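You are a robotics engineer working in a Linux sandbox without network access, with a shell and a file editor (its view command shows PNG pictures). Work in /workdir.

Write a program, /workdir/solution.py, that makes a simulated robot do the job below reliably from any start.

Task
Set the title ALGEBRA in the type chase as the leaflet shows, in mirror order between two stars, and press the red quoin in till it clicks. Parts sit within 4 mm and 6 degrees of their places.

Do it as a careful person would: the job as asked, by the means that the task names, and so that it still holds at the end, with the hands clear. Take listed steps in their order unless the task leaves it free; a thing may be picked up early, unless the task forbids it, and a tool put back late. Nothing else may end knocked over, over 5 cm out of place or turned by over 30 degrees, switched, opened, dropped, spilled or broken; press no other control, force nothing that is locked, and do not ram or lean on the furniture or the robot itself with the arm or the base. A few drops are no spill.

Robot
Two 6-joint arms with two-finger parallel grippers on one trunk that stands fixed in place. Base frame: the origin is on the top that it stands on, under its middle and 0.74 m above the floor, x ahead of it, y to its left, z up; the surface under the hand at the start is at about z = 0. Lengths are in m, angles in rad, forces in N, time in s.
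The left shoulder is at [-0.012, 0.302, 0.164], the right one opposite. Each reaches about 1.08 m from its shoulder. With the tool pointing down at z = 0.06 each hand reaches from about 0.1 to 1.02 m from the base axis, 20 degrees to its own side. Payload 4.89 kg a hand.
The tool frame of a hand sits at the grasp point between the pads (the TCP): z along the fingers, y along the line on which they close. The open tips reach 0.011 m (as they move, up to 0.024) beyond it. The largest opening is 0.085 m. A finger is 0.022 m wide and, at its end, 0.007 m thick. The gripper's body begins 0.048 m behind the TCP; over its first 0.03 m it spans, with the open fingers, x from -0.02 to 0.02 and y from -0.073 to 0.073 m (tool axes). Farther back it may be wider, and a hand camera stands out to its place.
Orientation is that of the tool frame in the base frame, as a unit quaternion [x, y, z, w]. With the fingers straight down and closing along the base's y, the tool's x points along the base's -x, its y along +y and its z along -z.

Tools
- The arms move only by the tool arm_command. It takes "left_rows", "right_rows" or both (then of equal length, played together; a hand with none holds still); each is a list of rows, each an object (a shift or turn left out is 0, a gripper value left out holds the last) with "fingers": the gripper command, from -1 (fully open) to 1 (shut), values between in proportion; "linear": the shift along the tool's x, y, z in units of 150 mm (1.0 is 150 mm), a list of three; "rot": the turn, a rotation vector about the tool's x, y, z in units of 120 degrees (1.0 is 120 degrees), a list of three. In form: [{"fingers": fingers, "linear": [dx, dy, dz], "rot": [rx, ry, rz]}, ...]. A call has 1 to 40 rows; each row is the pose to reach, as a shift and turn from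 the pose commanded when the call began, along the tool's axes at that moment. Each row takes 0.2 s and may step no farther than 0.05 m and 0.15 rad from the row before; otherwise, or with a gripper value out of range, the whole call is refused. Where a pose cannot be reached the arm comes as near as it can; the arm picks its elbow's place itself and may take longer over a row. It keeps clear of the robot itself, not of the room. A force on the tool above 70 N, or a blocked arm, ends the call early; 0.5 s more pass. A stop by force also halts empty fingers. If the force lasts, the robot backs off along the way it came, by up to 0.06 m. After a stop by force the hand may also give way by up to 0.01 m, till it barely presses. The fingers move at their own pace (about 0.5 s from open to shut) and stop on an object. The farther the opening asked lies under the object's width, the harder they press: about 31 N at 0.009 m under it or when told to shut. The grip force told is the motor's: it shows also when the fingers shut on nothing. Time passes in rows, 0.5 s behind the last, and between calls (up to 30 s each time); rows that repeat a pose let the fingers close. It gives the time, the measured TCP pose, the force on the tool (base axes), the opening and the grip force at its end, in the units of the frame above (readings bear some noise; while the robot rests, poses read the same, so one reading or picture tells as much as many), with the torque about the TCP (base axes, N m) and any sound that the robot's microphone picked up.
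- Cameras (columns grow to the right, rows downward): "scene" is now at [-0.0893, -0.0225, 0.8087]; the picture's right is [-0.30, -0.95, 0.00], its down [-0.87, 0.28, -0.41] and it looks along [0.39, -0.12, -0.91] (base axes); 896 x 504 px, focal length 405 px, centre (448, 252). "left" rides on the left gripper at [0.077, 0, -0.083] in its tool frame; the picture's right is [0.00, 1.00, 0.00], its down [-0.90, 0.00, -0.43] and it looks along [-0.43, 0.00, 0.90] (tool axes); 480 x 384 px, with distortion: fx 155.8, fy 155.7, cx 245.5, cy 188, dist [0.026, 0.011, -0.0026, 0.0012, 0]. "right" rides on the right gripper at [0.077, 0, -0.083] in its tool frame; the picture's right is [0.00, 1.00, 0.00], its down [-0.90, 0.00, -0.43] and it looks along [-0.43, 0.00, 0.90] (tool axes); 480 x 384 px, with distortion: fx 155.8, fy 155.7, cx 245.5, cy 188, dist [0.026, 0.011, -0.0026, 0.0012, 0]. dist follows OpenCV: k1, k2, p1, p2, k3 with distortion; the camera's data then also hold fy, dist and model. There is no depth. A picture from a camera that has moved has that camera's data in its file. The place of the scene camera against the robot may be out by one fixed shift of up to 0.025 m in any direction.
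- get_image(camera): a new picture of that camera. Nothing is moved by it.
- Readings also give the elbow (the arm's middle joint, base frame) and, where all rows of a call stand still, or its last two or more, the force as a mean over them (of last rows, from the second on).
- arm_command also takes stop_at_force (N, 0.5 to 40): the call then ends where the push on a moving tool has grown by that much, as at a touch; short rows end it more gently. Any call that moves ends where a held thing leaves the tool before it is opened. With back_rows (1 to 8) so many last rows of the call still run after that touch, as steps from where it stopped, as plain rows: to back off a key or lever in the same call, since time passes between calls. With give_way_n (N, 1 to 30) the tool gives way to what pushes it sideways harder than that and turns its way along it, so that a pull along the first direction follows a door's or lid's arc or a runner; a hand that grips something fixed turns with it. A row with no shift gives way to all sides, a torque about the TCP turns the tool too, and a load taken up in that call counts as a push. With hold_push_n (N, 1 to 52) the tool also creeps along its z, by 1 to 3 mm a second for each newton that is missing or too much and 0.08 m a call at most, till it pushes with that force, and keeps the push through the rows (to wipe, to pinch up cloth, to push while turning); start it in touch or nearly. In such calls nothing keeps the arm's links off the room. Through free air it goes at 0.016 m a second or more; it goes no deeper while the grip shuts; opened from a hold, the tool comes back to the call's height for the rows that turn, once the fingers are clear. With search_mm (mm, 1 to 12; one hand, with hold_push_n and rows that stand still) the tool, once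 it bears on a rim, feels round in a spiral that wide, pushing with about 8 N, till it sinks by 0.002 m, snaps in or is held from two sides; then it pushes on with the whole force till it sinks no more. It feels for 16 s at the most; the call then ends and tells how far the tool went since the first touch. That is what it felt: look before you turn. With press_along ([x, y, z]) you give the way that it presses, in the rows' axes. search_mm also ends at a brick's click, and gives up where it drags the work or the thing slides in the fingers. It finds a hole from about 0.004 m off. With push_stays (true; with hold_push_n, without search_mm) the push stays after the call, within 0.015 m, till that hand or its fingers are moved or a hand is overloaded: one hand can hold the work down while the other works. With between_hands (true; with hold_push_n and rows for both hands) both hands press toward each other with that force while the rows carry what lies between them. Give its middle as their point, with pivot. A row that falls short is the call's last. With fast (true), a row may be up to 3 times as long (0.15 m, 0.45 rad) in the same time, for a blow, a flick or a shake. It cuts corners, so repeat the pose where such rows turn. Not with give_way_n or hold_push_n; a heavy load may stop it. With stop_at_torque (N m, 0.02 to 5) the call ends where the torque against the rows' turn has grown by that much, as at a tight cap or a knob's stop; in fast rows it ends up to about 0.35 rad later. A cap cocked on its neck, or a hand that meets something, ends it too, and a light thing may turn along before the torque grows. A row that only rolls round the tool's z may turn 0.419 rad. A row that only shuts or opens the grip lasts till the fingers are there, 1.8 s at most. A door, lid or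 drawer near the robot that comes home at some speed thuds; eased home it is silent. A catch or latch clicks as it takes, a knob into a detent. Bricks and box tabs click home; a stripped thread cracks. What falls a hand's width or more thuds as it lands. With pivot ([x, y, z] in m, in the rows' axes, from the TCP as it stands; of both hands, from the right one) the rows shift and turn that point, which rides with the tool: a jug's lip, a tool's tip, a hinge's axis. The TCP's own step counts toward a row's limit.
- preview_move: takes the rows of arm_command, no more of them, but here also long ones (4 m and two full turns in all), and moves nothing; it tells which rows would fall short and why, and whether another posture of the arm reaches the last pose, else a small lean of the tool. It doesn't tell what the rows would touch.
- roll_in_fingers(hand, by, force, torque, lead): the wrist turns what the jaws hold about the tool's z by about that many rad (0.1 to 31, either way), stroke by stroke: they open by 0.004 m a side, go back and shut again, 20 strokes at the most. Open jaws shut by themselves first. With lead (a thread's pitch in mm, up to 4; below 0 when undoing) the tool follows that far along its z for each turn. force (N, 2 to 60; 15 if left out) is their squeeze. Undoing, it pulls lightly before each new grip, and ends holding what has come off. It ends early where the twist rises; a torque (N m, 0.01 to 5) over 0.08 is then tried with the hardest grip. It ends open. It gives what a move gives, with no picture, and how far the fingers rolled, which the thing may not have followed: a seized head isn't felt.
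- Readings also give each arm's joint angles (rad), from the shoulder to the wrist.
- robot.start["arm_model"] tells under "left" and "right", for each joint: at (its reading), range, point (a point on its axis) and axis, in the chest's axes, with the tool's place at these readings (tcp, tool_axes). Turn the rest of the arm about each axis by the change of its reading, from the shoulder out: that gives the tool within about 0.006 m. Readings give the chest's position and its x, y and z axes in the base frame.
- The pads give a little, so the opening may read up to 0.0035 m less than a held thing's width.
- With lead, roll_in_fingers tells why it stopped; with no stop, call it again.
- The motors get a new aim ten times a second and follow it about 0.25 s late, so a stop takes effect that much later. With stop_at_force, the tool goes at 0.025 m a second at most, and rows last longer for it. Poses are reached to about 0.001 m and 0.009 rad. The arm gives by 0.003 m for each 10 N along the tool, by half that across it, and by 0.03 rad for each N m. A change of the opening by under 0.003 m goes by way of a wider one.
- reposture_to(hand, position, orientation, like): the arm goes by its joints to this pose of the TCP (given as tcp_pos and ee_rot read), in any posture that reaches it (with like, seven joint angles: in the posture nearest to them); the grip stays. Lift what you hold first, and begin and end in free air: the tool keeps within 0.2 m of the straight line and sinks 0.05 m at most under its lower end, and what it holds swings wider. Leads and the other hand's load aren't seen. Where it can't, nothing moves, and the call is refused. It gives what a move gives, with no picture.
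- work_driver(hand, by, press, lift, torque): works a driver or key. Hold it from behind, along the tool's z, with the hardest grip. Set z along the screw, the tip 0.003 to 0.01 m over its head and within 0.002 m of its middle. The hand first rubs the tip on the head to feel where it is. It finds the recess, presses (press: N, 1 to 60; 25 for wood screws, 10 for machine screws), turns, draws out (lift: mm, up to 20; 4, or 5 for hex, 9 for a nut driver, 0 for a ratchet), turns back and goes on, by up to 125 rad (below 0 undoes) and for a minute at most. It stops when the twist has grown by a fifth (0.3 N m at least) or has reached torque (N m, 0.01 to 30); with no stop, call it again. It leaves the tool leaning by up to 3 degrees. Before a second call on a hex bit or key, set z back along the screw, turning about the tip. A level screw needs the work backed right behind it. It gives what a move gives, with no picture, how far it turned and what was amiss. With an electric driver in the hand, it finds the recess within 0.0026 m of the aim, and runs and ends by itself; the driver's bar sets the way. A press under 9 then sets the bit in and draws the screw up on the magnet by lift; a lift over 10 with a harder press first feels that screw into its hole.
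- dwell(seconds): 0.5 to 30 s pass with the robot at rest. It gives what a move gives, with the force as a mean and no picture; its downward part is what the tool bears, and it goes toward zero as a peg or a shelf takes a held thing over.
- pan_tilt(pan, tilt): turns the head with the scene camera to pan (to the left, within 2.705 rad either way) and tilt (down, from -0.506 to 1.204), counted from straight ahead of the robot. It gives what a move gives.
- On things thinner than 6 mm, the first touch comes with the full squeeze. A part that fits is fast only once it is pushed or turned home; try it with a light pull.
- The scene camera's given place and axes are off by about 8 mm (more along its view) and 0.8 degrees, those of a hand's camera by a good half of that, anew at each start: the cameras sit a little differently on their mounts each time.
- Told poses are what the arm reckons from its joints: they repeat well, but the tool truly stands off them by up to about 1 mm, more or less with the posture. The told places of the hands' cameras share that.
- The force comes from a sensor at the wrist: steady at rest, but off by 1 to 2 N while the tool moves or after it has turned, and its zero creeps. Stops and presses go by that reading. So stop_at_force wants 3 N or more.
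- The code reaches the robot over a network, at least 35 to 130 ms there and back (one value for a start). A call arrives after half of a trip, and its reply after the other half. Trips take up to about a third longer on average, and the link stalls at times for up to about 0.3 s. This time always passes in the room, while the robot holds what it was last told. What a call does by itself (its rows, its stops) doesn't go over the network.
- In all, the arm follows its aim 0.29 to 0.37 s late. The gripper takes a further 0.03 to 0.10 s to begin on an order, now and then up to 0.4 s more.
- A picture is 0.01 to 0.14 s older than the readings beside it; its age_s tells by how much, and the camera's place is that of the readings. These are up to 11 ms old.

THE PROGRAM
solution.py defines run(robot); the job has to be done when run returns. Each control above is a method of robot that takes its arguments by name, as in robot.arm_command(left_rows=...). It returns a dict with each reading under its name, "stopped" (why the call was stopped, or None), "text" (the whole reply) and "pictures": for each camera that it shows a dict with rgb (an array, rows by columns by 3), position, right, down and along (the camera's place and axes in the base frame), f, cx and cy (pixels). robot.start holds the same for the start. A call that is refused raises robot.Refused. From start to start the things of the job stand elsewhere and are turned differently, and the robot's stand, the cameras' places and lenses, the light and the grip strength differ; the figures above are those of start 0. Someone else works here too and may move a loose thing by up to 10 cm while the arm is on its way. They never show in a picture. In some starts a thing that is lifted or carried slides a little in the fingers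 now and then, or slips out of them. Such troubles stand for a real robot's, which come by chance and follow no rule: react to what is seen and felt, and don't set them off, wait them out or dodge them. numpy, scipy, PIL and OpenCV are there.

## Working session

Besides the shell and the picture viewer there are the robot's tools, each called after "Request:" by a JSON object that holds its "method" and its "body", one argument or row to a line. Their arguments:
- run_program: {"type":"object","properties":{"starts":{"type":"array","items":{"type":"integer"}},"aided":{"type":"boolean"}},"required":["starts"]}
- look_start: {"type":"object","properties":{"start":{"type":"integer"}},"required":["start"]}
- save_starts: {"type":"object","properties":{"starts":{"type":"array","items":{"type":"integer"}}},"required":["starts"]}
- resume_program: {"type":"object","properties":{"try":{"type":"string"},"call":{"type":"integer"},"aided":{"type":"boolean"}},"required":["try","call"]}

Start 0 reads:
t: 0.0
left_tcp_pos: [0.4749, 0.0078, 0.288]
left_ee_rot: [0.0, 1.0, 0.0, 0.0]
left_ft_force: [0.0, 0.0, 0.0]
left_wrist_torque: [0.0, 0.0, 0.0]
left_finger_gap: 0.0851
left_finger_force: 0.1
left_joint angles: [0.552, 0.19, 0.0, 1.511, 1.702, 1.571, 0.552]
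left_elbow: [0.1251, 0.3719, 0.5809]
right_tcp_pos: [0.5958, -0.493, 0.308]
right_ee_rot: [0.0, 1.0, 0.0, 0.0]
right_ft_force: [0.0, 0.0, 0.0]
right_wrist_torque: [0.0, 0.0, 0.0]
right_finger_gap: 0.0851
right_finger_force: 0.1
right_joint angles: [-0.386, 0.08, 0.0, 1.588, 1.669, 1.571, -0.386]
right_elbow: [0.094, -0.4258, 0.588]
chest position: [0.0001, 0.0, 0.1641]
chest axes: [[1.0, -0.0002, 0.0], [0.0002, 1.0, 0.0], [0.0, 0.0, 1.0]]
head pan, tilt: [-0.309, 1.15]
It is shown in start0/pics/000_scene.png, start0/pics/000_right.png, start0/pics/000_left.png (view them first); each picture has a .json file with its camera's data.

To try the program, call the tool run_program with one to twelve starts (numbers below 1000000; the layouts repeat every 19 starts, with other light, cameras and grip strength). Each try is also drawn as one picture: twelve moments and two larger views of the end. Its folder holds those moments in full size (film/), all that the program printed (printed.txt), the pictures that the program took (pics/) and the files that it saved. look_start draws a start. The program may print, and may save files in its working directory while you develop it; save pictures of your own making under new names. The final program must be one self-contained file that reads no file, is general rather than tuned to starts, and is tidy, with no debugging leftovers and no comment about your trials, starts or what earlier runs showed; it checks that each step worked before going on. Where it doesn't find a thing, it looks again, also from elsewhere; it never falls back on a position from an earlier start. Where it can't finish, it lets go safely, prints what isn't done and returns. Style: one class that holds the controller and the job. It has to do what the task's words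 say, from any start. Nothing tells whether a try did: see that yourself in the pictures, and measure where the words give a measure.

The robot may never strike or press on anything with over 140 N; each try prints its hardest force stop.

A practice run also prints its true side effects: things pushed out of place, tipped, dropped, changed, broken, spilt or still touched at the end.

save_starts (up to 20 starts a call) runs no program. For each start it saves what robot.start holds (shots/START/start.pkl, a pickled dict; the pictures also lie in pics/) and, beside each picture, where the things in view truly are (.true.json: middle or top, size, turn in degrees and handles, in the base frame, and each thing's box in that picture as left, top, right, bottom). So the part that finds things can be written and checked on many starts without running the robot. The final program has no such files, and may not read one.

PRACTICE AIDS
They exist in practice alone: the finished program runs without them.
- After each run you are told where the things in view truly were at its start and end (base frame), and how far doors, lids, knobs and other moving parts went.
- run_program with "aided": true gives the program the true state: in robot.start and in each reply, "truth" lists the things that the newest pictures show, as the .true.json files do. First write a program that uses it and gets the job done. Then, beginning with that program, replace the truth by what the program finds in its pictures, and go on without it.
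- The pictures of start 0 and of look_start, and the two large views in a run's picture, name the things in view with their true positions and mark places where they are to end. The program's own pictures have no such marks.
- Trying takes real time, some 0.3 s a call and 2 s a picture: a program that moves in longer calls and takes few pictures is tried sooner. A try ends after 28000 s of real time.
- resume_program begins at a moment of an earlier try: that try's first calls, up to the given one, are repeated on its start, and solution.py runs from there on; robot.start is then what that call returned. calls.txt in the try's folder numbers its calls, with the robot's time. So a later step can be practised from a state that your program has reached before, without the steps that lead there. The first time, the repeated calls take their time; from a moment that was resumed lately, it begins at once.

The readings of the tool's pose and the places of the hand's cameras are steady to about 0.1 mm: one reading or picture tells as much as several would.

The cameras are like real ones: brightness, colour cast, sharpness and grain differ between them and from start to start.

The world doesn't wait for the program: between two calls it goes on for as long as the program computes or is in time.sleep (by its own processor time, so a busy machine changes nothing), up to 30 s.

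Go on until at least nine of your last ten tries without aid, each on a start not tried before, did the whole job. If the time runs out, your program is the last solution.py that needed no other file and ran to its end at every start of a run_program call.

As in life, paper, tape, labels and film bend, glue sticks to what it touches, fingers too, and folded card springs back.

```bash
cd /workdir; ls -laR . | head -50; for f in start0/pics/*.json; do echo $f; cat $f; echo; done; nproc; python3 -V
```

```text
.:
total 16
drwxr-xr-x  4 agent agent 4096 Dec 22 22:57 .
drwxr-xr-x 22 root  root  4096 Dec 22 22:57 ..
drwxr-xr-x  2 agent agent 4096 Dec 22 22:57 pics
drwxr-xr-x  3 agent agent 4096 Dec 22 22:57 start0

./pics:
total 8
drwxr-xr-x 2 agent agent 4096 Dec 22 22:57 .
drwxr-xr-x 4 agent agent 4096 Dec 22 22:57 ..

./start0:
total 12
drwxr-xr-x 3 agent agent 4096 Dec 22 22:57 .
drwxr-xr-x 4 agent agent 4096 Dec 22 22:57 ..
drwxr-xr-x 2 agent agent 4096 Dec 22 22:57 pics

./start0/pics:
total 1256
drwxr-xr-x 2 agent agent   4096 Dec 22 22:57 .
drwxr-xr-x 3 agent agent   4096 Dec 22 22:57 ..
-rw-r--r-- 1 agent agent    270 Jan  1  1970 000_left.json
-rw-r--r-- 1 agent agent 246391 Jan  1  1970 000_left.png
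-rw-r--r-- 1 agent agent    269 Jan  1  1970 000_right.json
-rw-r--r-- 1 agent agent 286548 Jan  1  1970 000_right.png
-rw-r--r-- 1 agent agent    201 Jan  1  1970 000_scene.json
-rw-r--r-- 1 agent agent 727503 Jan  1  1970 000_scene.png
start0/pics/000_left.json
{"position": [0.3976, 0.0069, 0.3711], "right": [-0.0003, 1.0, 0.0011], "down": [0.9033, -0.0002, 0.429], "along": [0.429, 0.0012, -0.9033], "f": 155.8, "cx": 245.5, "cy": 188.0, "fy": 155.7, "dist": [0.026, 0.011, -0.0026, 0.0012, 0], "model": "radial", "age_s": 0.037}
start0/pics/000_right.json
{"position": [0.5198, -0.4933, 0.3902], "right": [-0.0008, 1.0, 0.0014], "down": [0.9031, 0.0, 0.4296], "along": [0.4296, 0.0016, -0.9031], "f": 155.8, "cx": 245.5, "cy": 188.0, "fy": 155.7, "dist": [0.026, 0.011, -0.0026, 0.0012, 0], "model": "radial", "age_s": 0.048}
start0/pics/000_scene.json
{"position": [-0.0893, -0.0225, 0.8087], "right": [-0.3038, -0.9527, 0.0], "down": [-0.8694, 0.2772, -0.4091], "along": [0.3898, -0.1243, -0.9125], "f": 405.1, "cx": 448.0, "cy": 252.0, "age_s": 0.034}
2
Python 3.13.15
```

View /workdir/start0/pics/000_scene.png

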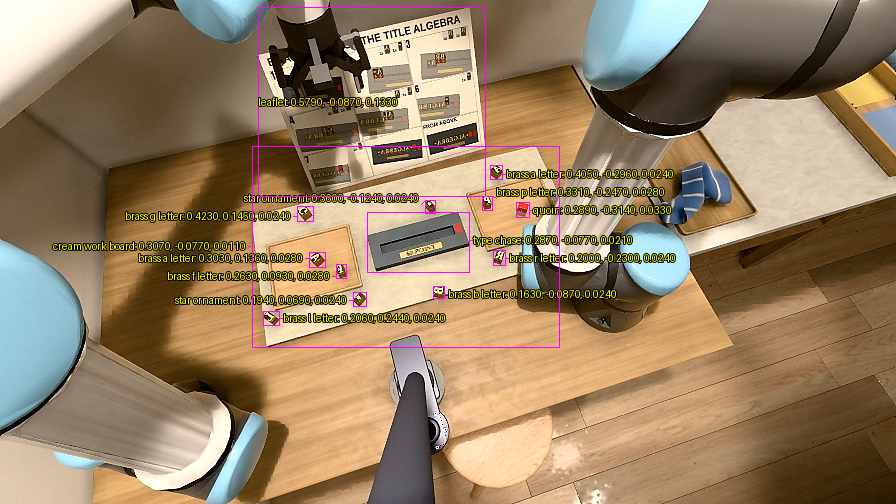

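View /workdir/start0/pics/000_left.png

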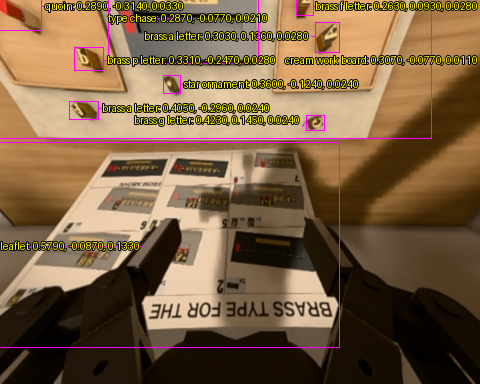

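View /workdir/start0/pics/000_right.png

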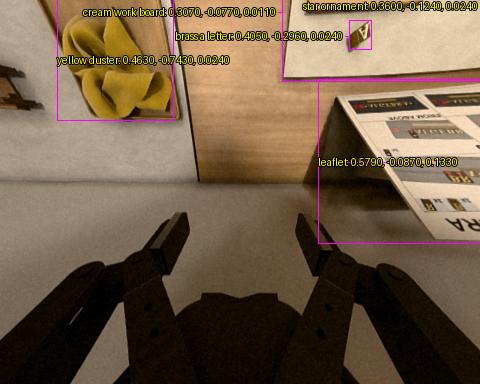

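Request:
{"method": "save_starts", "body": {
  "starts": [0,1,2,3,4,5,6,7,8,9,10,11,12,13,14,15,16,17,18]
}}

```text
shots/0: start.pkl, pics/000_scene.true.json, pics/000_right.true.json, pics/000_left.true.json
shots/1: start.pkl, pics/000_scene.true.json, pics/000_right.true.json, pics/000_left.true.json
shots/2: start.pkl, pics/000_scene.true.json, pics/000_right.true.json, pics/000_left.true.json
shots/3: start.pkl, pics/000_scene.true.json, pics/000_right.true.json, pics/000_left.true.json
shots/4: start.pkl, pics/000_scene.true.json, pics/000_right.true.json, pics/000_left.true.json
shots/5: start.pkl, pics/000_scene.true.json, pics/000_right.true.json, pics/000_left.true.json
shots/6: start.pkl, pics/000_scene.true.json, pics/000_right.true.json, pics/000_left.true.json
shots/7: start.pkl, pics/000_scene.true.json, pics/000_right.true.json, pics/000_left.true.json
shots/8: start.pkl, pics/000_scene.true.json, pics/000_right.true.json, pics/000_left.true.json
shots/9: start.pkl, pics/000_scene.true.json, pics/000_right.true.json, pics/000_left.true.json
shots/10: start.pkl, pics/000_scene.true.json, pics/000_right.true.json, pics/000_left.true.json
shots/11: start.pkl, pics/000_scene.true.json, pics/000_right.true.json, pics/000_left.true.json
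shots/12: start.pkl, pics/000_scene.true.json, pics/000_right.true.json, pics/000_left.true.json
shots/13: start.pkl, pics/000_scene.true.json, pics/000_right.true.json, pics/000_left.true.json
shots/14: start.pkl, pics/000_scene.true.json, pics/000_right.true.json, pics/000_left.true.json
shots/15: start.pkl, pics/000_scene.true.json, pics/000_right.true.json, pics/000_left.true.json
shots/16: start.pkl, pics/000_scene.true.json, pics/000_right.true.json, pics/000_left.true.json
shots/17: start.pkl, pics/000_scene.true.json, pics/000_right.true.json, pics/000_left.true.json
shots/18: start.pkl, pics/000_scene.true.json, pics/000_right.true.json, pics/000_left.true.json
```

Request:
{"method": "look_start", "body": {
  "start": 1
}}

```text
t: 0.0
left_tcp_pos: [0.5772, 0.298, 0.2697]
left_ee_rot: [0.0, 1.0, 0.0, 0.0]
left_ft_force: [0.0, 0.0, 0.0]
left_wrist_torque: [0.0, 0.0, 0.0]
left_finger_gap: 0.0853
left_finger_force: 0.0
left_joint angles: [-0.023, 0.07, 0.0, 1.696, 1.766, 1.571, -0.023]
left_elbow: [0.09, 0.4141, 0.5879]
right_tcp_pos: [0.5393, -0.1527, 0.2906]
right_ee_rot: [-0.001, 1.0, 0.0, 0.001]
right_ft_force: [0.0, 0.0, 0.0]
right_wrist_torque: [0.0, 0.0, 0.0]
right_finger_gap: 0.0853
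right_finger_force: 0.2
right_joint angles: [0.262, 0.103, 0.0, 1.607, 1.71, 1.571, 0.26]
right_elbow: [0.1001, -0.4019, 0.5869]
chest position: [-0.0001, -0.0001, 0.164]
chest axes: [[1.0, -0.0002, 0.0], [0.0002, 1.0, 0.0], [0.0, 0.0, 1.0]]
head pan, tilt: [-0.03, 1.082]
pictures: runs/002_start1/pics/000_scene.png, runs/002_start1/pics/000_right.png, runs/002_start1/pics/000_left.png
```

```bash
cd /workdir; ls -R shots/0 runs; cat shots/0/pics/000_scene.true.json; python3 -c "
import pickle
d=pickle.load(open('shots/0/start.pkl','rb'))
for k,v in d.items():
    if k=='pictures':
        for c,p in v.items(): print(c,{a:(b if a!='rgb' else b.shape) for a,b in p.items()})
    else: print(k,repr(v))
"; pip list 2>/dev/null; fc-list | head -30
```

```text
runs:
002_start1

runs/002_start1:
pics

runs/002_start1/pics:
000_left.json
000_left.png
000_right.json
000_right.png
000_scene.json
000_scene.png

shots/0:
pics
start.pkl

shots/0/pics:
000_left.json
000_left.png
000_left.true.json
000_right.json
000_right.png
000_right.true.json
000_scene.json
000_scene.png
000_scene.true.json
{"time_s": 0.0, "things": [{"name": "star ornament", "centre": [0.36, -0.124, 0.024], "size": [0.012, 0.021, 0.023], "yaw": 112.0, "tilt": 0, "foot_top_z": [0.012, 0.035], "box": [425, 200, 435, 213]}, {"name": "brass a letter", "centre": [0.405, -0.296, 0.024], "size": [0.018, 0.021, 0.023], "yaw": -60.0, "tilt": 0, "foot_top_z": [0.012, 0.035], "box": [490, 165, 502, 179]}, {"name": "brass r letter", "centre": [0.2, -0.23, 0.024], "size": [0.017, 0.021, 0.023], "yaw": -127.0, "tilt": 0, "foot_top_z": [0.012, 0.035], "box": [493, 250, 505, 265]}, {"name": "brass b letter", "centre": [0.163, -0.087, 0.024], "size": [0.016, 0.021, 0.023], "yaw": -23.0, "tilt": 0, "foot_top_z": [0.012, 0.035], "box":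 [433, 286, 444, 298]}, {"name": "brass g letter", "centre": [0.423, 0.145, 0.024], "size": [0.019, 0.021, 0.023], "yaw": 27.0, "tilt": 0, "foot_top_z": [0.012, 0.035], "box": [297, 206, 313, 221]}, {"name": "brass l letter", "centre": [0.206, 0.244, 0.024], "size": [0.014, 0.021, 0.023], "yaw": -51.0, "tilt": 0, "foot_top_z": [0.012, 0.035], "box": [263, 311, 279, 325]}, {"name": "brass a letter", "centre": [0.303, 0.136, 0.028], "size": [0.018, 0.021, 0.023], "yaw": -151.0, "tilt": 0, "foot_top_z": [0.016, 0.039], "box": [309, 252, 325, 267]}, {"name": "star ornament", "centre": [0.194, 0.069, 0.024], "size": [0.012, 0.021, 0.023], "yaw": 37.0, "tilt": 0, "foot_top_z": [0.012, 0.035], "box": [353, 292, 366, 306]}, {"name": "quoin", "centre": [0.289, -0.314, 0.033], "size": [0.014, 0.021, 0.034], "yaw": 148.0, "tilt": 0, "foot_top_z": [0.016, 0.05], "box": [516, 202, 529, 217]}, {"name": "leaflet", "centre": [0.579, -0.087, 0.133], "size": [0.42, 0.193, 0.265], "yaw": -88.0, "tilt": 0, "foot_top_z": [0.0, 0.265], "box": [258, 7, 485, 196]}, {"name": "type chase", "centre": [0.287, -0.077, 0.021], "size": [0.204, 0.08, 0.018], "yaw": -90.0, "tilt": 0, "foot_top_z": [0.012, 0.03], "box": [367, 212, 469, 272]}, {"name": "cream work board", "centre": [0.307, -0.077, 0.011], "size": [0.68, 0.3, 0.022], "yaw": -90.0, "tilt": 0, "foot_top_z": [0.0, 0.022], "box": [252, 146, 559, 347]}, {"name": "brass f letter", "centre": [0.263, 0.093, 0.028], "size": [0.014, 0.021, 0.023], "yaw": -90.0, "tilt": 0, "foot_top_z": [0.016, 0.039], "box": [336, 264, 346, 278]}, {"name": "brass p letter", "centre": [0.331, -0.247, 0.028], "size": [0.015, 0.021, 0.023], "yaw": -92.0, "tilt": 0, "foot_top_z": [0.016, 0.039], "box": [482, 196, 492, 210]}, {"name": "yellow duster", "centre": [0.463, -0.743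, 0.024], "corners": [[0.515, -0.822, 0.006], [0.52, -0.667, 0.017], [0.37, -0.715, 0.007], [0.384, -0.781, 0.006]], "top_z": 0.057, "own_corners": [[0.37, -0.715, 0.007], [0.404, -0.765, 0.006], [0.515, -0.822, 0.006], [0.47, -0.642, 0.016]], "lies_open": 0.25}]}stopped None
text 't: 0.0\nleft_tcp_pos: [0.4749, 0.0078, 0.288]\nleft_ee_rot: [0.0, 1.0, 0.0, 0.0]\nleft_ft_force: [0.0, 0.0, 0.0]\nleft_wrist_torque: [0.0, 0.0, 0.0]\nleft_finger_gap: 0.0851\nleft_finger_force: 0.1\nleft_joint angles: [0.552, 0.19, 0.0, 1.511, 1.702, 1.571, 0.552]\nleft_elbow: [0.1251, 0.3719, 0.5809]\nright_tcp_pos: [0.5958, -0.493, 0.308]\nright_ee_rot: [0.0, 1.0, 0.0, 0.0]\nright_ft_force: [0.0, 0.0, 0.0]\nright_wrist_torque: [0.0, 0.0, 0.0]\nright_finger_gap: 0.0851\nright_finger_force: 0.1\nright_joint angles: [-0.386, 0.08, 0.0, 1.588, 1.669, 1.571, -0.386]\nright_elbow: [0.094, -0.4258, 0.588]\nchest position: [0.0001, 0.0, 0.1641]\nchest axes: [[1.0, -0.0002, 0.0], [0.0002, 1.0, 0.0], [0.0, 0.0, 1.0]]\nhead pan, tilt: [-0.309, 1.15]'
t 0.0
left_tcp_pos [0.4749, 0.0078, 0.288]
left_ee_rot [0.0, 1.0, 0.0, 0.0]
left_ft_force [0.0, 0.0, 0.0]
left_wrist_torque [0.0, 0.0, 0.0]
left_finger_gap 0.0851
left_finger_force 0.1
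left_joint angles [0.552, 0.19, 0.0, 1.511, 1.702, 1.571, 0.552]
left_elbow [0.1251, 0.3719, 0.5809]
right_tcp_pos [0.5958, -0.493, 0.308]
right_ee_rot [0.0, 1.0, 0.0, 0.0]
right_ft_force [0.0, 0.0, 0.0]
right_wrist_torque [0.0, 0.0, 0.0]
right_finger_gap 0.0851
right_finger_force 0.1
right_joint angles [-0.386, 0.08, 0.0, 1.588, 1.669, 1.571, -0.386]
right_elbow [0.094, -0.4258, 0.588]
chest position [0.0001, 0.0, 0.1641]
chest axes [[1.0, -0.0002, 0.0], [0.0002, 1.0, 0.0], [0.0, 0.0, 1.0]]
head pan, tilt [-0.309, 1.15]
scene {'position': array([-0.0893, -0.0225,  0.8087]), 'right': array([-0.3038, -0.9527,  0.    ]), 'down': array([-0.8694,  0.2772, -0.4091]), 'along': array([ 0.3898, -0.1243, -0.9125]), 'f': 405.1, 'cx': 448.0, 'cy': 252.0, 'age_s': 0.034, 'rgb': (504, 896, 3)}
right {'position': array([ 0.5198, -0.4933,  0.3902]), 'right': array([-8.0e-04,  1.0e+00,  1.4e-03]), 'down': array([0.9031, 0.    , 0.4296]), 'along': array([ 0.4296,  0.0016, -0.9031]), 'f': 155.8, 'cx': 245.5, 'cy': 188.0, 'fy': 155.7, 'dist': array([ 0.026 ,  0.011 , -0.0026,  0.0012,  0.    ]), 'model': 'radial', 'age_s': 0.048, 'rgb': (384, 480, 3)}
left {'position': array([0.3976, 0.0069, 0.3711]), 'right': array([-3.0e-04,  1.0e+00,  1.1e-03]), 'down': array([ 9.033e-01, -2.000e-04,  4.290e-01]), 'along': array([ 0.429 ,  0.0012, -0.9033]), 'f': 155.8, 'cx': 245.5, 'cy': 188.0, 'fy': 155.7, 'dist': array([ 0.026 ,  0.011 , -0.0026,  0.0012,  0.    ]), 'model': 'radial', 'age_s': 0.037, 'rgb': (384, 480, 3)}
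arm_model {'left': {'at': [0.55083, 0.19076, 0.0, 1.51093, 1.7017, 1.57062, 0.55083], 'range': [[-2.96706, 2.96706], [-1.65806, 1.95477], [0.0, 0.0], [0.03491, 2.86234], [-1.15192, 4.76475], [-2.96706, 2.96706], [-3.05433, 3.05433]], 'point': [[0.06, 0.42, 0.0], [-0.0122, 0.3024, 0.0], [-0.0122, 0.3024, 0.0], [0.125, 0.3718, 0.4173], [0.4562, 0.1684, 0.3661], [0.3897, 0.0602, 0.3661], [0.4749, 0.0079, 0.2661]], 'axis': [[0.0, 0.0, -1.0], [0.5234, 0.8521, 0.0], [0.0, 0.0, 0.0], [0.5234, 0.8521, 0.0], [-0.5234, -0.8521, 0.0], [0.8521, -0.5234, 0.0], [0.0001, 0.0001, 1.0]], 'slides': [False, False, False, False, False, False, False], 'tcp': [0.4749, 0.0078, 0.1241], 'tool_axes': [[-1.0, 0.0, 0.0001], [0.0, 1.0, -0.0001], [-0.0001, -0.0001, -1.0]]}, 'right': {'at': [-0.38572, 0.07959, 0.0, 1.58808, 1.66801, 1.5708, -0.38607], 'range': [[-2.96706, 2.96706], [-1.65806, 1.95477], [0.0, 0.0], [0.03491, 2.86234], [-1.15192, 4.76475], [-2.96706, 2.96706], [-3.05433, 3.05433]], 'point': [[0.06, -0.42, 0.0], [0.1119, -0.2921, 0.0], [0.1119, -0.2921, 0.0], [0.0939, -0.4262, 0.4237], [0.4554, -0.573, 0.3858], [0.5032, -0.4553, 0.3858], [0.5959, -0.493, 0.2859]], 'axis': [[0.0, 0.0, 1.0], [0.3762, 0.9265, 0.0], [0.0, 0.0, 0.0], [0.3762, 0.9265, 0.0], [-0.3762, -0.9265, 0.0], [-0.9265, 0.3762, -0.0006], [0.0005, -0.0002, -1.0]], 'slides': [False, False, False, False, False, False, False], 'tcp': [0.596, -0.493, 0.1439], 'tool_axes': [[-1.0, -0.0004, -0.0005], [-0.0004, 1.0, -0.0002], [0.0005, -0.0002, -1.0]]}}bash: fc-list: command not found
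```

View /workdir/runs/002_start1/pics/000_scene.png

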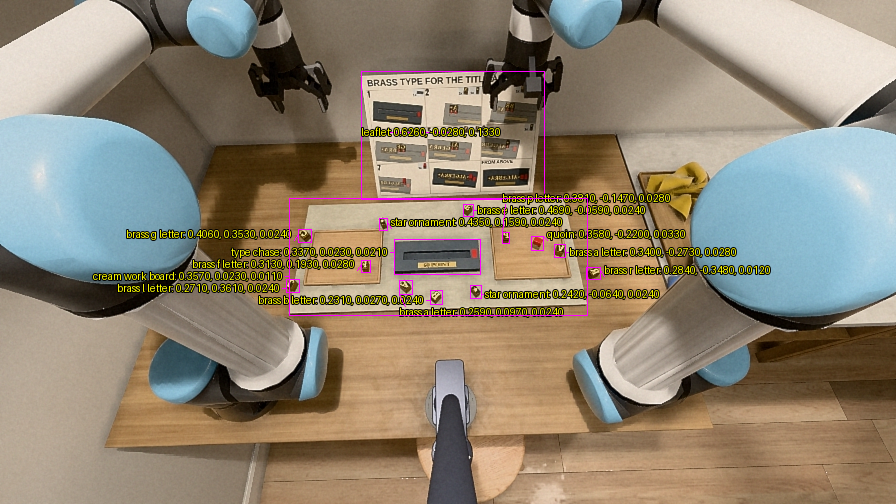

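```bash
cd /workdir; mkdir -p v; python3 -c "
import cv2
im=cv2.imread('shots/4/pics/000_scene.png')
cv2.imwrite('v/a.png',cv2.resize(im[20:360,260:740],None,fx=3,fy=3,interpolation=cv2.INTER_CUBIC))
"
```

```text
(no output)
```

View /workdir/v/a.png

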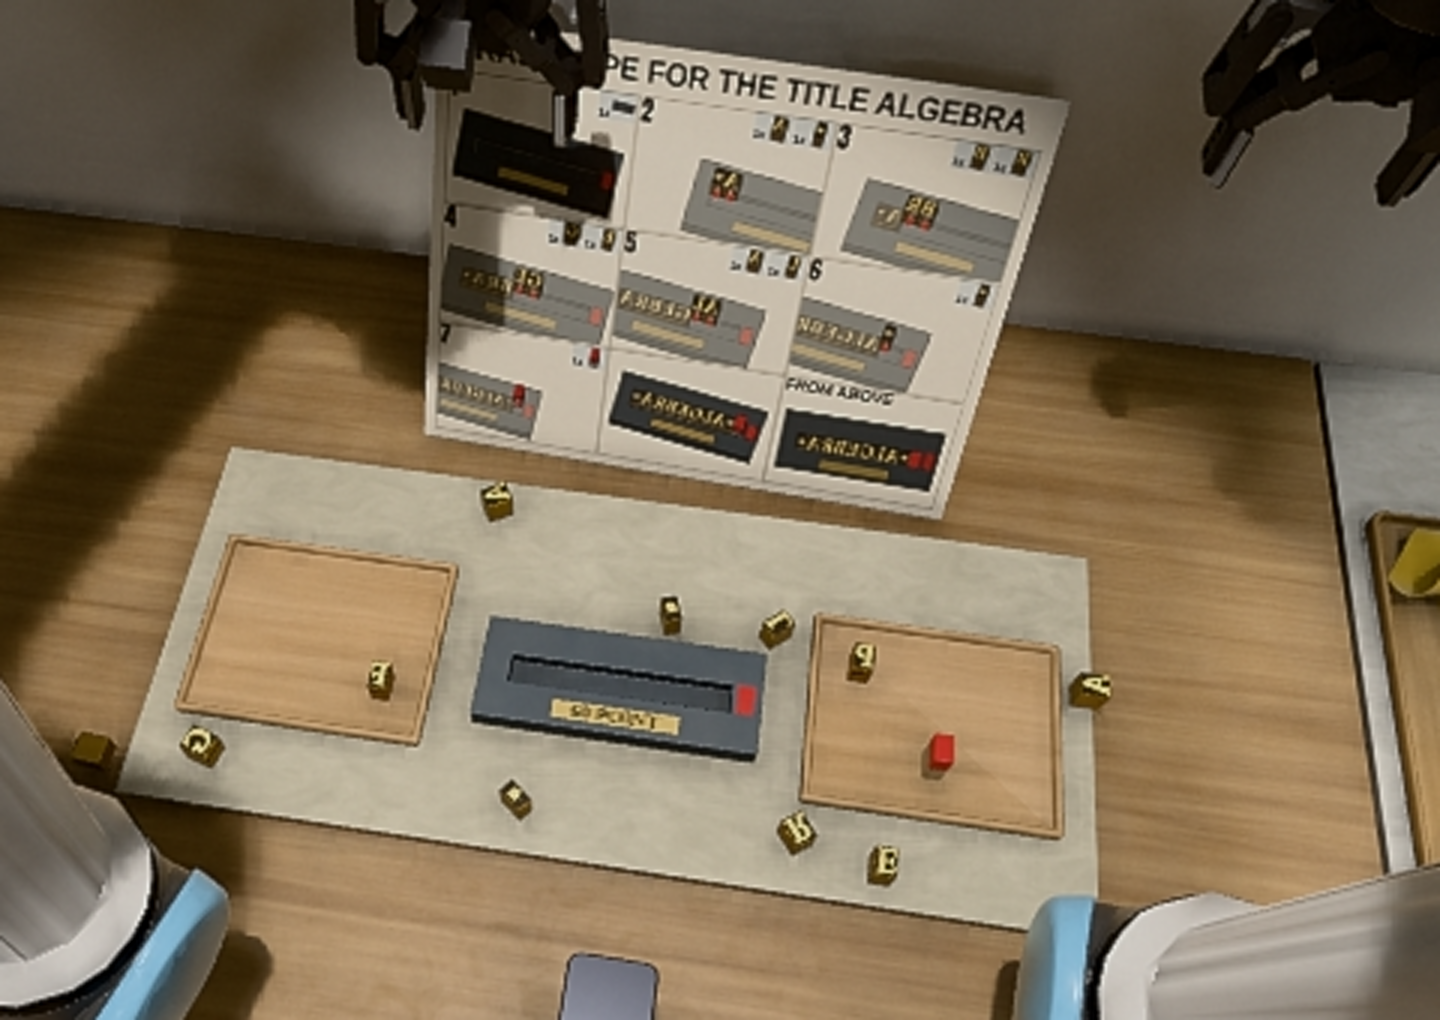

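```bash
cd /workdir; cat > lib_ex.py <<'EOF'
import numpy as np, cv2, pickle
from scipy.spatial.transform import Rotation as Rot
DOWN=Rot.from_quat([0,1,0,0]).as_matrix()
def Rz(a): return Rot.from_rotvec([0,0,a]).as_matrix()
def Ry(a): return Rot.from_rotvec([0,a,0]).as_matrix()
def Rx(a): return Rot.from_rotvec([a,0,0]).as_matrix()
class Ex:
    def __init__(s,robot):
        s.r=robot; s.last=robot.start; s.cmd={}; s.log=[]
        for h in('left','right'): s.sync(h)
    def pose(s,h): return np.array(s.last[h+'_tcp_pos']),Rot.from_quat(s.last[h+'_ee_rot']).as_matrix()
    def sync(s,h): s.cmd[h]=s.pose(h)
    def move(s,h,p,R=None,fingers=None,step=0.045,hold=0,verbose=False,**kw):
        p=np.array(p,float)
        while True:
            p0,R0=s.cmd[h]
            if R is None: R=R0
            d=R0.T@(p-p0); w=Rot.from_matrix(R0.T@R).as_rotvec()
            n=max(1,int(np.ceil(max(np.linalg.norm(d)/step,np.linalg.norm(w)/0.14))))
            m=min(n,40-hold)
            rows=[dict(linear=list(d*(i+1)/n/0.15),rot=list(w*(i+1)/n/np.radians(120))) for i in range(m)]
            rows+= [dict(rows[-1]) for _ in range(hold)]
            if fingers is not None:
                for r in rows: r['fingers']=fingers
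            s.last=s.r.arm_command(**{h+'_rows':rows},**kw)
            s.cmd[h]=(p0+R0@d*m/n,R0@Rot.from_rotvec(w*m/n).as_matrix())
            if verbose: print(s.last['text'])
            if s.last['stopped']:
                print('STOP',s.last['stopped']); s.sync(h); return s.last
            if m==n: return s.last
    def grip(s,h,gap,**kw):
        s.last=s.r.arm_command(**{h+'_rows':[dict(fingers=float(np.clip(1-2*gap/0.085,-1,1)))]},**kw); return s.last
    def snap(s,c,tag=''):
        r=s.r.get_image(camera=c)
        s.log.append(dict(tag=tag,cam=c,pic=r['pictures'][c],read={k:v for k,v in s.last.items() if k!='pictures'},truth=r.get('truth')))
        return r
    def save(s): pickle.dump(s.log,open('log.pkl','wb'))
EOF
cat lib_ex.py > solution.py; cat >> solution.py <<'EOF'
def run(robot):
    e=Ex(robot)
    print(robot.start.keys())
    print(robot.start['truth'])
    e.move('left',[0.35,0.35,0.33],DOWN,verbose=True)
    print(e.last.keys(), e.last['pictures'].keys())
    # leaflet close-ups
    for y,z,x in [(0.12,0.26,0.50),(0.0,0.26,0.50),(-0.12,0.26,0.50),(-0.12,0.17,0.45),(0,0.17,0.45),(0.12,0.17,0.45),(0.12,0.09,0.42),(0,0.09,0.42),(-0.12,0.09,0.42)]:
        e.move('right',[x,y,z],Ry(-0.45)@DOWN)
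        r=e.snap('right','leaf')
    print(r['text'],r.keys())
    for y in (0.023,-0.04,0.08):
        e.move('right',[0.33,y,0.06],DOWN); e.snap('right','chase')
    for x,y,yaw in [(0.336,-0.311,0),(0.263,-0.202,0),(0.196,-0.111,0),(0.182,-0.17,0),(0.351,-0.085,0),(0.351,-0.006,0)]:
        p,R=e.cmd['right']
        e.move('right',[p[0],p[1],0.09])
        e.move('right',[x+0.03,y,0.09],DOWN)
        e.move('right',[x+0.03,y,0.07],DOWN); e.snap('right','part')
    e.move('right',[0.35,-0.35,0.25],DOWN)
    for x,y,yaw in [(0.185,0.39,0),(0.195,0.307,0),(0.263,0.193,0)]:
        p,R=e.cmd['left']
        e.move('left',[p[0],p[1],max(p[2],0.09)])
        e.move('left',[x+0.03,y,0.09],DOWN,verbose=True)
        e.move('left',[x+0.03,y,0.06],DOWN); e.snap('left','part')
    e.save()
EOF
```

```text
(no output)
```

Request:
{"method": "run_program", "body": {
  "starts": [4],
  "aided": true
}}

```text
start 4: the program ran to its end; ended at 55 s after 62 calls; force stops 0; side effects: none; picture: runs/003_start4/film.png
truly, at the start (base frame, m): star ornament middle [0.351, -0.006, 0.024], turned 108.0 degrees; brass a letter middle [0.336, -0.311, 0.024], turned 0.0 degrees; brass r letter middle [0.196, -0.111, 0.024], turned 126.0 degrees; brass b letter middle [0.185, 0.39, 0.008], turned 166.0 degrees; brass e letter middle [0.182, -0.17, 0.024], turned 89.0 degrees; brass g letter middle [0.195, 0.307, 0.024], turned -16.0 degrees; brass l letter middle [0.351, -0.085, 0.024], turned 42.0 degrees; brass a letter middle [0.43, 0.139, 0.024], turned 31.0 degrees; star ornament middle [0.19, 0.082, 0.024], turned 142.0 degrees; quoin middle [0.263, -0.202, 0.033], turned -90.0 degrees; leaflet middle [0.586, -0.001, 0.133], turned -93.0 degrees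; brass f letter middle [0.263, 0.193, 0.028], turned -90.0 degrees; cream work board middle [0.307, 0.023, 0.011], turned -90.0 degrees; type chase middle [0.287, 0.023, 0.021], turned -90.0 degrees; brass p letter middle [0.331, -0.147, 0.028], turned -92.0 degrees
truly, at the end (base frame, m): star ornament middle [0.351, -0.006, 0.024], turned 108.0 degrees; brass a letter middle [0.336, -0.311, 0.024], turned 0.0 degrees; brass r letter middle [0.196, -0.111, 0.024], turned 126.0 degrees; brass b letter middle [0.185, 0.39, 0.008], turned 166.0 degrees; brass e letter middle [0.182, -0.17, 0.024], turned 89.0 degrees; brass g letter middle [0.195, 0.307, 0.024], turned -16.0 degrees; brass l letter middle [0.351, -0.085, 0.024], turned 42.0 degrees; brass a letter middle [0.43, 0.139, 0.024], turned 31.0 degrees; star ornament middle [0.19, 0.082, 0.024], turned 142.0 degrees; quoin middle [0.263, -0.202, 0.033], turned -90.0 degrees; brass f letter middle [0.263, 0.193, 0.028], turned -90.0 degrees; type chase middle [0.287, 0.023, 0.021], turned -90.0 degrees; cream work board middle [0.307, 0.023, 0.011], turned -90.0 degrees; brass p letter middle [0.331, -0.147, 0.028], turned -92.0 degrees; leaflet middle [0.586, -0.001, 0.133], turned -93.0 degrees; blue paste cloth middle [0.232, -0.62, 0.027], its own corners [[0.294, -0.62, 0.015], [0.252, -0.696, 0.006], [0.301, -0.654, 0.006], [0.192, -0.529, 0.001]], 20% lying open
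6]
left_wrist_torque: [-0.07, 0.02, 0.01]
left_finger_gap: 0.0853
left_finger_force: 0.0
left_joint angles: [-0.613, -1.035, 0.0, 2.615, 1.58, 1.569, -0.614]
left_elbow: [-0.2351, 0.204, 0.3809]
left hand out of reach, approached as far as the arm can: row 6 (row 6: the arm would meet the robot's body; short by 0.014 m and 0.0 rad)
right_tcp_pos: [0.3501, -0.3496, 0.2499]
right_ee_rot: [0.001, 1.0, -0.001, 0.0]
right_ft_force: [0.0, 0.3, 0.1]
right_wrist_torque: [-0.05, 0.0, 0.0]
right_finger_gap: 0.0853
right_finger_force: 0.0
right_joint angles: [-0.225, -0.555, 0.0, 2.211, 1.656, 1.573, -0.223]
right_elbow: [-0.1559, -0.3631, 0.5249]
left joints allow a turn about the tool's z of: [0.0, 0.0]
chest position: [0.0001, -0.0001, 0.1641]
chest axes: [[1.0, 0.0, 0.0], [0.0, 1.0, 0.0], [0.0, 0.0, 1.0]]
head pan, tilt: [0.161, 1.124]
t: 51.0
left_tcp_pos: [0.2504, 0.2986, 0.1657]
left_ee_rot: [0.0, 1.0, 0.002, -0.002]
left_ft_force: [0.2, 0.3, -0.3]
left_wrist_torque: [-0.05, 0.02, 0.01]
left_finger_gap: 0.0853
left_finger_force: 0.0
left_joint angles: [-0.065, -0.803, 0.0, 2.505, 1.698, 1.574, -0.065]
left_elbow: [-0.2451, 0.3929, 0.4591]
right_tcp_pos: [0.3499, -0.3496, 0.2499]
right_ee_rot: [0.001, 1.0, -0.001, 0.0]
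right_ft_force: [-0.1, -0.4, -0.2]
right_wrist_torque: [0.05, -0.01, 0.0]
right_finger_gap: 0.0853
right_finger_force: 0.1
right_joint angles: [-0.225, -0.555, 0.0, 2.211, 1.656, 1.573, -0.223]
right_elbow: [-0.157, -0.3631, 0.5251]
left joints allow a turn about the tool's z of: [2.967, -3.142]
chest position: [0.0001, -0.0001, 0.1641]
chest axes: [[1.0, 0.0, 0.0], [0.0, 1.0, 0.0], [0.0, 0.0, 1.0]]
head pan, tilt: [0.161, 1.124]
t: 54.3
left_tcp_pos: [0.3185, 0.1845, 0.1664]
left_ee_rot: [0.001, 1.0, 0.003, -0.002]
left_ft_force: [-0.2, 0.6, -0.6]
left_wrist_torque: [-0.1, -0.02, 0.0]
left_finger_gap: 0.0853
left_finger_force: 0.1
left_joint angles: [0.347, -0.321, 0.0, 2.307, 1.983, 1.574, 0.347]
left_elbow: [-0.0683, 0.459, 0.5671]
right_tcp_pos: [0.3501, -0.3497, 0.2499]
right_ee_rot: [0.001, 1.0, -0.002, 0.0]
right_ft_force: [0.2, -0.1, 0.4]
right_wrist_torque: [0.01, 0.01, -0.01]
right_finger_gap: 0.0853
right_finger_force: 0.1
right_joint angles: [-0.225, -0.555, 0.0, 2.211, 1.658, 1.574, -0.223]
right_elbow: [-0.1569, -0.3631, 0.525]
left joints allow a turn about the tool's z of: [3.316, -2.618]
chest position: [0.0001, -0.0001, 0.1641]
chest axes: [[1.0, -0.0001, 0.0], [0.0001, 1.0, 0.0], [0.0, 0.0, 1.0]]
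head pan, tilt: [0.161, 1.124]
```

```bash
cd /workdir; ls runs/003_start4 runs/003_start4/pics | head -40; cat runs/003_start4/printed.txt | cut -c1-400 | head -90; cat runs/003_start4/calls.txt | cut -c1-200| head -20
```

```text
runs/003_start4:
calls.txt
film
film.png
log.pkl
pics
printed.txt
solution.py

runs/003_start4/pics:
000_left.json
000_left.png
000_right.json
000_right.png
000_scene.json
000_scene.png
003_right.json
003_right.png
006_right.json
006_right.png
008_right.json
008_right.png
010_right.json
010_right.png
013_right.json
013_right.png
015_right.json
015_right.png
017_right.json
017_right.png
019_right.json
019_right.png
022_right.json
022_right.png
024_right.json
024_right.png
026_right.json
026_right.png
028_right.json
028_right.png
dict_keys(['stopped', 'text', 't', 'left_tcp_pos', 'left_ee_rot', 'left_ft_force', 'left_wrist_torque', 'left_finger_gap', 'left_finger_force', 'left_joint angles', 'left_elbow', 'right_tcp_pos', 'right_ee_rot', 'right_ft_force', 'right_wrist_torque', 'right_finger_gap', 'right_finger_force', 'right_joint angles', 'right_elbow', 'chest position', 'chest axes', 'head pan, tilt', 'truth', 'pictures'
[{'name': 'star ornament', 'centre': [0.351, -0.006, 0.024], 'size': [0.012, 0.021, 0.023], 'yaw': 108.0, 'tilt': 0, 'foot_top_z': [0.012, 0.035]}, {'name': 'brass a letter', 'centre': [0.336, -0.311, 0.024], 'size': [0.018, 0.021, 0.023], 'yaw': 0.0, 'tilt': 0, 'foot_top_z': [0.012, 0.035]}, {'name': 'brass r letter', 'centre': [0.196, -0.111, 0.024], 'size': [0.017, 0.021, 0.023], 'yaw': 126.0, 
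t: 2.1
left_tcp_pos: [0.3499, 0.35, 0.3299]
left_ee_rot: [0.0, 1.0, -0.003, 0.002]
left_ft_force: [0.1, 0.7, 0.0]
left_wrist_torque: [-0.07, 0.0, 0.0]
left_finger_gap: 0.0853
left_finger_force: 0.0
left_joint angles: [-0.234, -0.555, 0.0, 2.007, 1.454, 1.566, -0.234]
left_elbow: [-0.156, 0.3611, 0.5251]
right_tcp_pos: [0.5045, -0.3119, 0.3328]
right_ee_rot: [0.0, 1.0, 0.0, 0.0]
right_ft_force: [-0.2, -0.3, 0.0]
right_wrist_torque: [0.04, -0.04, 0.0]
right_finger_gap: 0.0853
right_finger_force: 0.2
right_joint angles: [-0.059, -0.127, 0.0, 1.726, 1.599, 1.571, -0.059]
right_elbow: [0.0062, -0.4099, 0.586]
left joints allow a turn about the tool's z of: [2.793, -3.142]
chest position: [0.0001, -0.0001, 0.1641]
chest axes: [[1.0, 0.0001, 0.0], [-0.0001, 1.0, 0.0], [0.0, 0.0, 1.0]]
head pan, tilt: [0.161, 1.124]
dict_keys(['stopped', 'text', 't', 'left_tcp_pos', 'left_ee_rot', 'left_ft_force', 'left_wrist_torque', 'left_finger_gap', 'left_finger_force', 'left_joint angles', 'left_elbow', 'right_tcp_pos', 'right_ee_rot', 'right_ft_force', 'right_wrist_torque', 'right_finger_gap', 'right_finger_force', 'right_joint angles', 'right_elbow', "left joints allow a turn about the tool's z of", 'chest position', '
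taken dict_keys(['stopped', 'text', 'taken', 'truth', 'pictures'])
t: 47.8
left_tcp_pos: [0.2409, 0.3825, 0.1356]
left_ee_rot: [0.0, 1.0, -0.001, 0.0]
left_ft_force: [0.1, 0.6, 0.6]
left_wrist_torque: [-0.07, 0.02, 0.01]
left_finger_gap: 0.0853
left_finger_force: 0.0
left_joint angles: [-0.613, -1.035, 0.0, 2.615, 1.58, 1.569, -0.614]
left_elbow: [-0.2351, 0.204, 0.3809]
left hand out of reach, approached as far as the arm can: row 6 (row 6: the arm would meet the robot's body; short by 0.014 m and 0.0 rad)
right_tcp_pos: [0.3501, -0.3496, 0.2499]
right_ee_rot: [0.001, 1.0, -0.001, 0.0]
right_ft_force: [0.0, 0.3, 0.1]
right_wrist_torque: [-0.05, 0.0, 0.0]
right_finger_gap: 0.0853
right_finger_force: 0.0
right_joint angles: [-0.225, -0.555, 0.0, 2.211, 1.656, 1.573, -0.223]
right_elbow: [-0.1559, -0.3631, 0.5249]
left joints allow a turn about the tool's z of: [0.0, 0.0]
chest position: [0.0001, -0.0001, 0.1641]
chest axes: [[1.0, 0.0, 0.0], [0.0, 1.0, 0.0], [0.0, 0.0, 1.0]]
head pan, tilt: [0.161, 1.124]
t: 51.0
left_tcp_pos: [0.2504, 0.2986, 0.1657]
left_ee_rot: [0.0, 1.0, 0.002, -0.002]
left_ft_force: [0.2, 0.3, -0.3]
left_wrist_torque: [-0.05, 0.02, 0.01]
left_finger_gap: 0.0853
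left_finger_force: 0.0
left_joint angles: [-0.065, -0.803, 0.0, 2.505, 1.698, 1.574, -0.065]
left_elbow: [-0.2451, 0.3929, 0.4591]
right_tcp_pos: [0.3499, -0.3496, 0.2499]
right_ee_rot: [0.001, 1.0, -0.001, 0.0]
right_ft_force: [-0.1, -0.4, -0.2]
right_wrist_torque: [0.05, -0.01, 0.0]
right_finger_gap: 0.0853
right_finger_force: 0.1
right_joint angles: [-0.225, -0.555, 0.0, 2.211, 1.656, 1.573, -0.223]
right_elbow: [-0.157, -0.3631, 0.5251]
left joints allow a turn about the tool's z of: [2.967, -3.142]
chest position: [0.0001, -0.0001, 0.1641]
chest axes: [[1.0, 0.0, 0.0], [0.0, 1.0, 0.0], [0.0, 0.0, 1.0]]
head pan, tilt: [0.161, 1.124]
t: 54.3
left_tcp_pos: [0.3185, 0.1845, 0.1664]
left_ee_rot: [0.001, 1.0, 0.003, -0.002]
left_ft_force: [-0.2, 0.6, -0.6]
left_wrist_torque: [-0.1, -0.02, 0.0]
left_finger_gap: 0.0853
left_finger_force: 0.1
left_joint angles: [0.347, -0.321, 0.0, 2.307, 1.983, 1.574, 0.347]
left_elbow: [-0.0683, 0.459, 0.5671]
right_tcp_pos: [0.3501, -0.3497, 0.2499]
right_ee_rot: [0.001, 1.0, -0.002, 0.0]
right_ft_force: [0.2, -0.1, 0.4]
right_wrist_torque: [0.01, 0.01, -0.01]
right_finger_gap: 0.0853
right_finger_force: 0.1
right_joint angles: [-0.225, -0.555, 0.0, 2.211, 1.658, 1.574, -0.223]
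right_elbow: [-0.1569, -0.3631, 0.525]
left joints allow a turn about the tool's z of: [3.316, -2.618]
chest position: [0.0001, -0.0001, 0.1641]
chest axes: [[1.0, -0.0001, 0.0], [0.0001, 1.0, 0.0], [0.0, 0.0, 1.0]]
head pan, tilt: [0.161, 1.124]
1 2.1 s arm_command
2 4.9 s arm_command
3 5.0 s get_image
4 6.4 s arm_command
5 6.5 s get_image
6 7.8 s arm_command
7 7.9 s get_image
8 9.3 s arm_command
9 9.4 s get_image
10 10.7 s arm_command
11 10.9 s get_image
12 12.2 s arm_command
13 12.3 s get_image
14 13.5 s arm_command
15 13.6 s get_image
16 15.0 s arm_command
17 15.1 s get_image
18 16.4 s arm_command
19 16.6 s get_image
20 18.3 s arm_command
```

View /workdir/runs/003_start4/film.png

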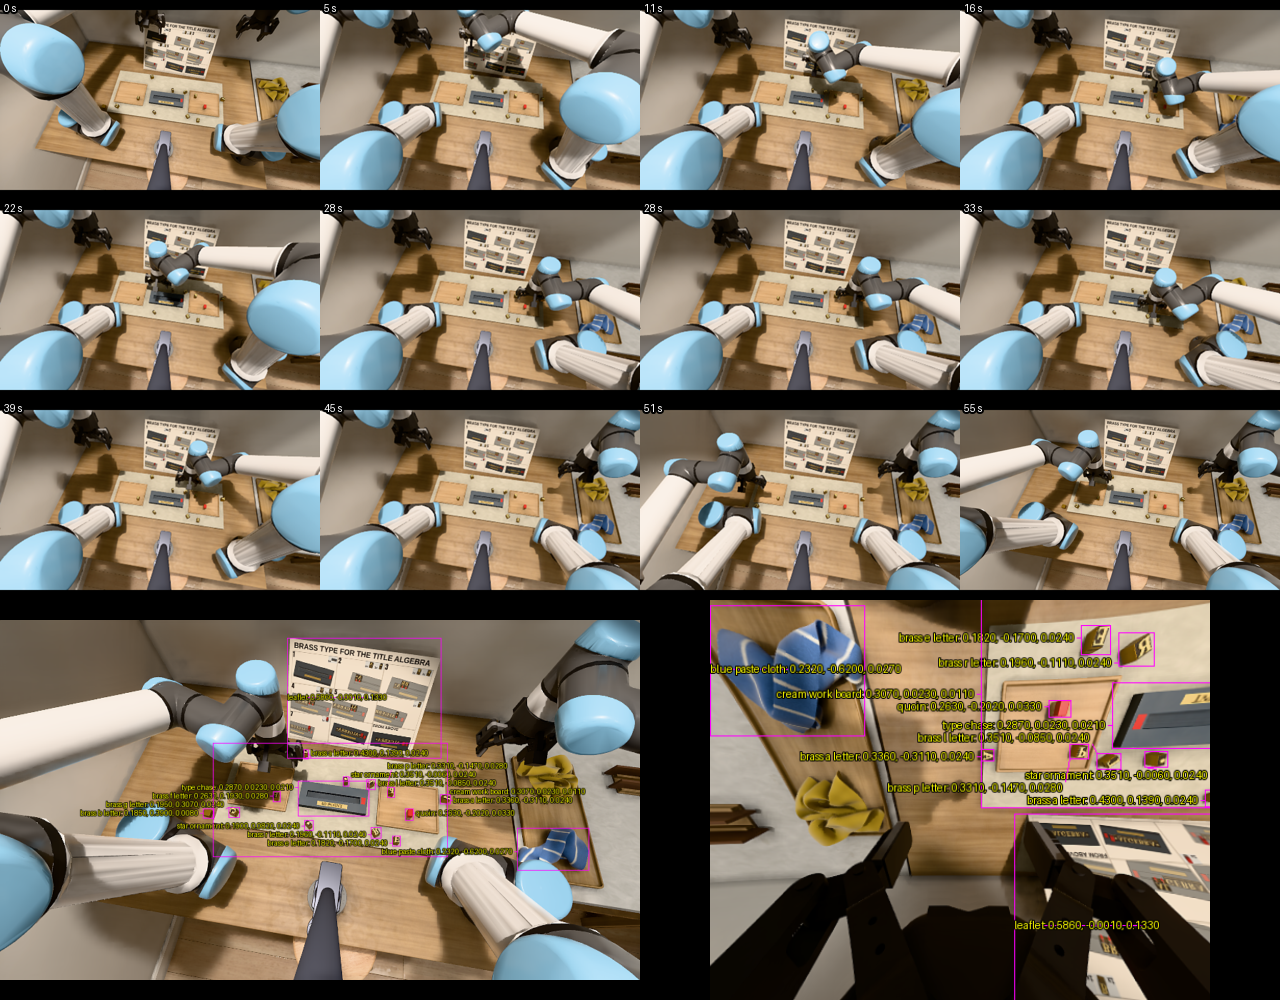

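```bash
cd /workdir; cat > mont.py <<'EOF'
import pickle,cv2,numpy as np,sys
def mont(ims,cols,out,scale=1):
    ims=[cv2.resize(i,None,fx=scale,fy=scale,interpolation=cv2.INTER_CUBIC) if scale!=1 else i for i in ims]
    h=max(i.shape[0] for i in ims); w=max(i.shape[1] for i in ims)
    rows=(len(ims)+cols-1)//cols
    M=np.zeros((rows*h,cols*w,3),np.uint8)
    for k,i in enumerate(ims):
        if i.ndim==2: i=np.dstack([i]*3)
        M[k//cols*h:k//cols*h+i.shape[0],k%cols*w:k%cols*w+i.shape[1]]=i
    cv2.imwrite(out,M[...,::-1])
EOF
python3 -c "
from mont import *
L=pickle.load(open('runs/003_start4/log.pkl','rb'))
mont([l['pic']['rgb'][::-1,::-1] for l in L[:9]],3,'v/a.png',1.2)
mont([l['pic']['rgb'][::-1,::-1] for l in L[9:18]],3,'v/b.png',1.2)
"
```

```text
(no output)
```

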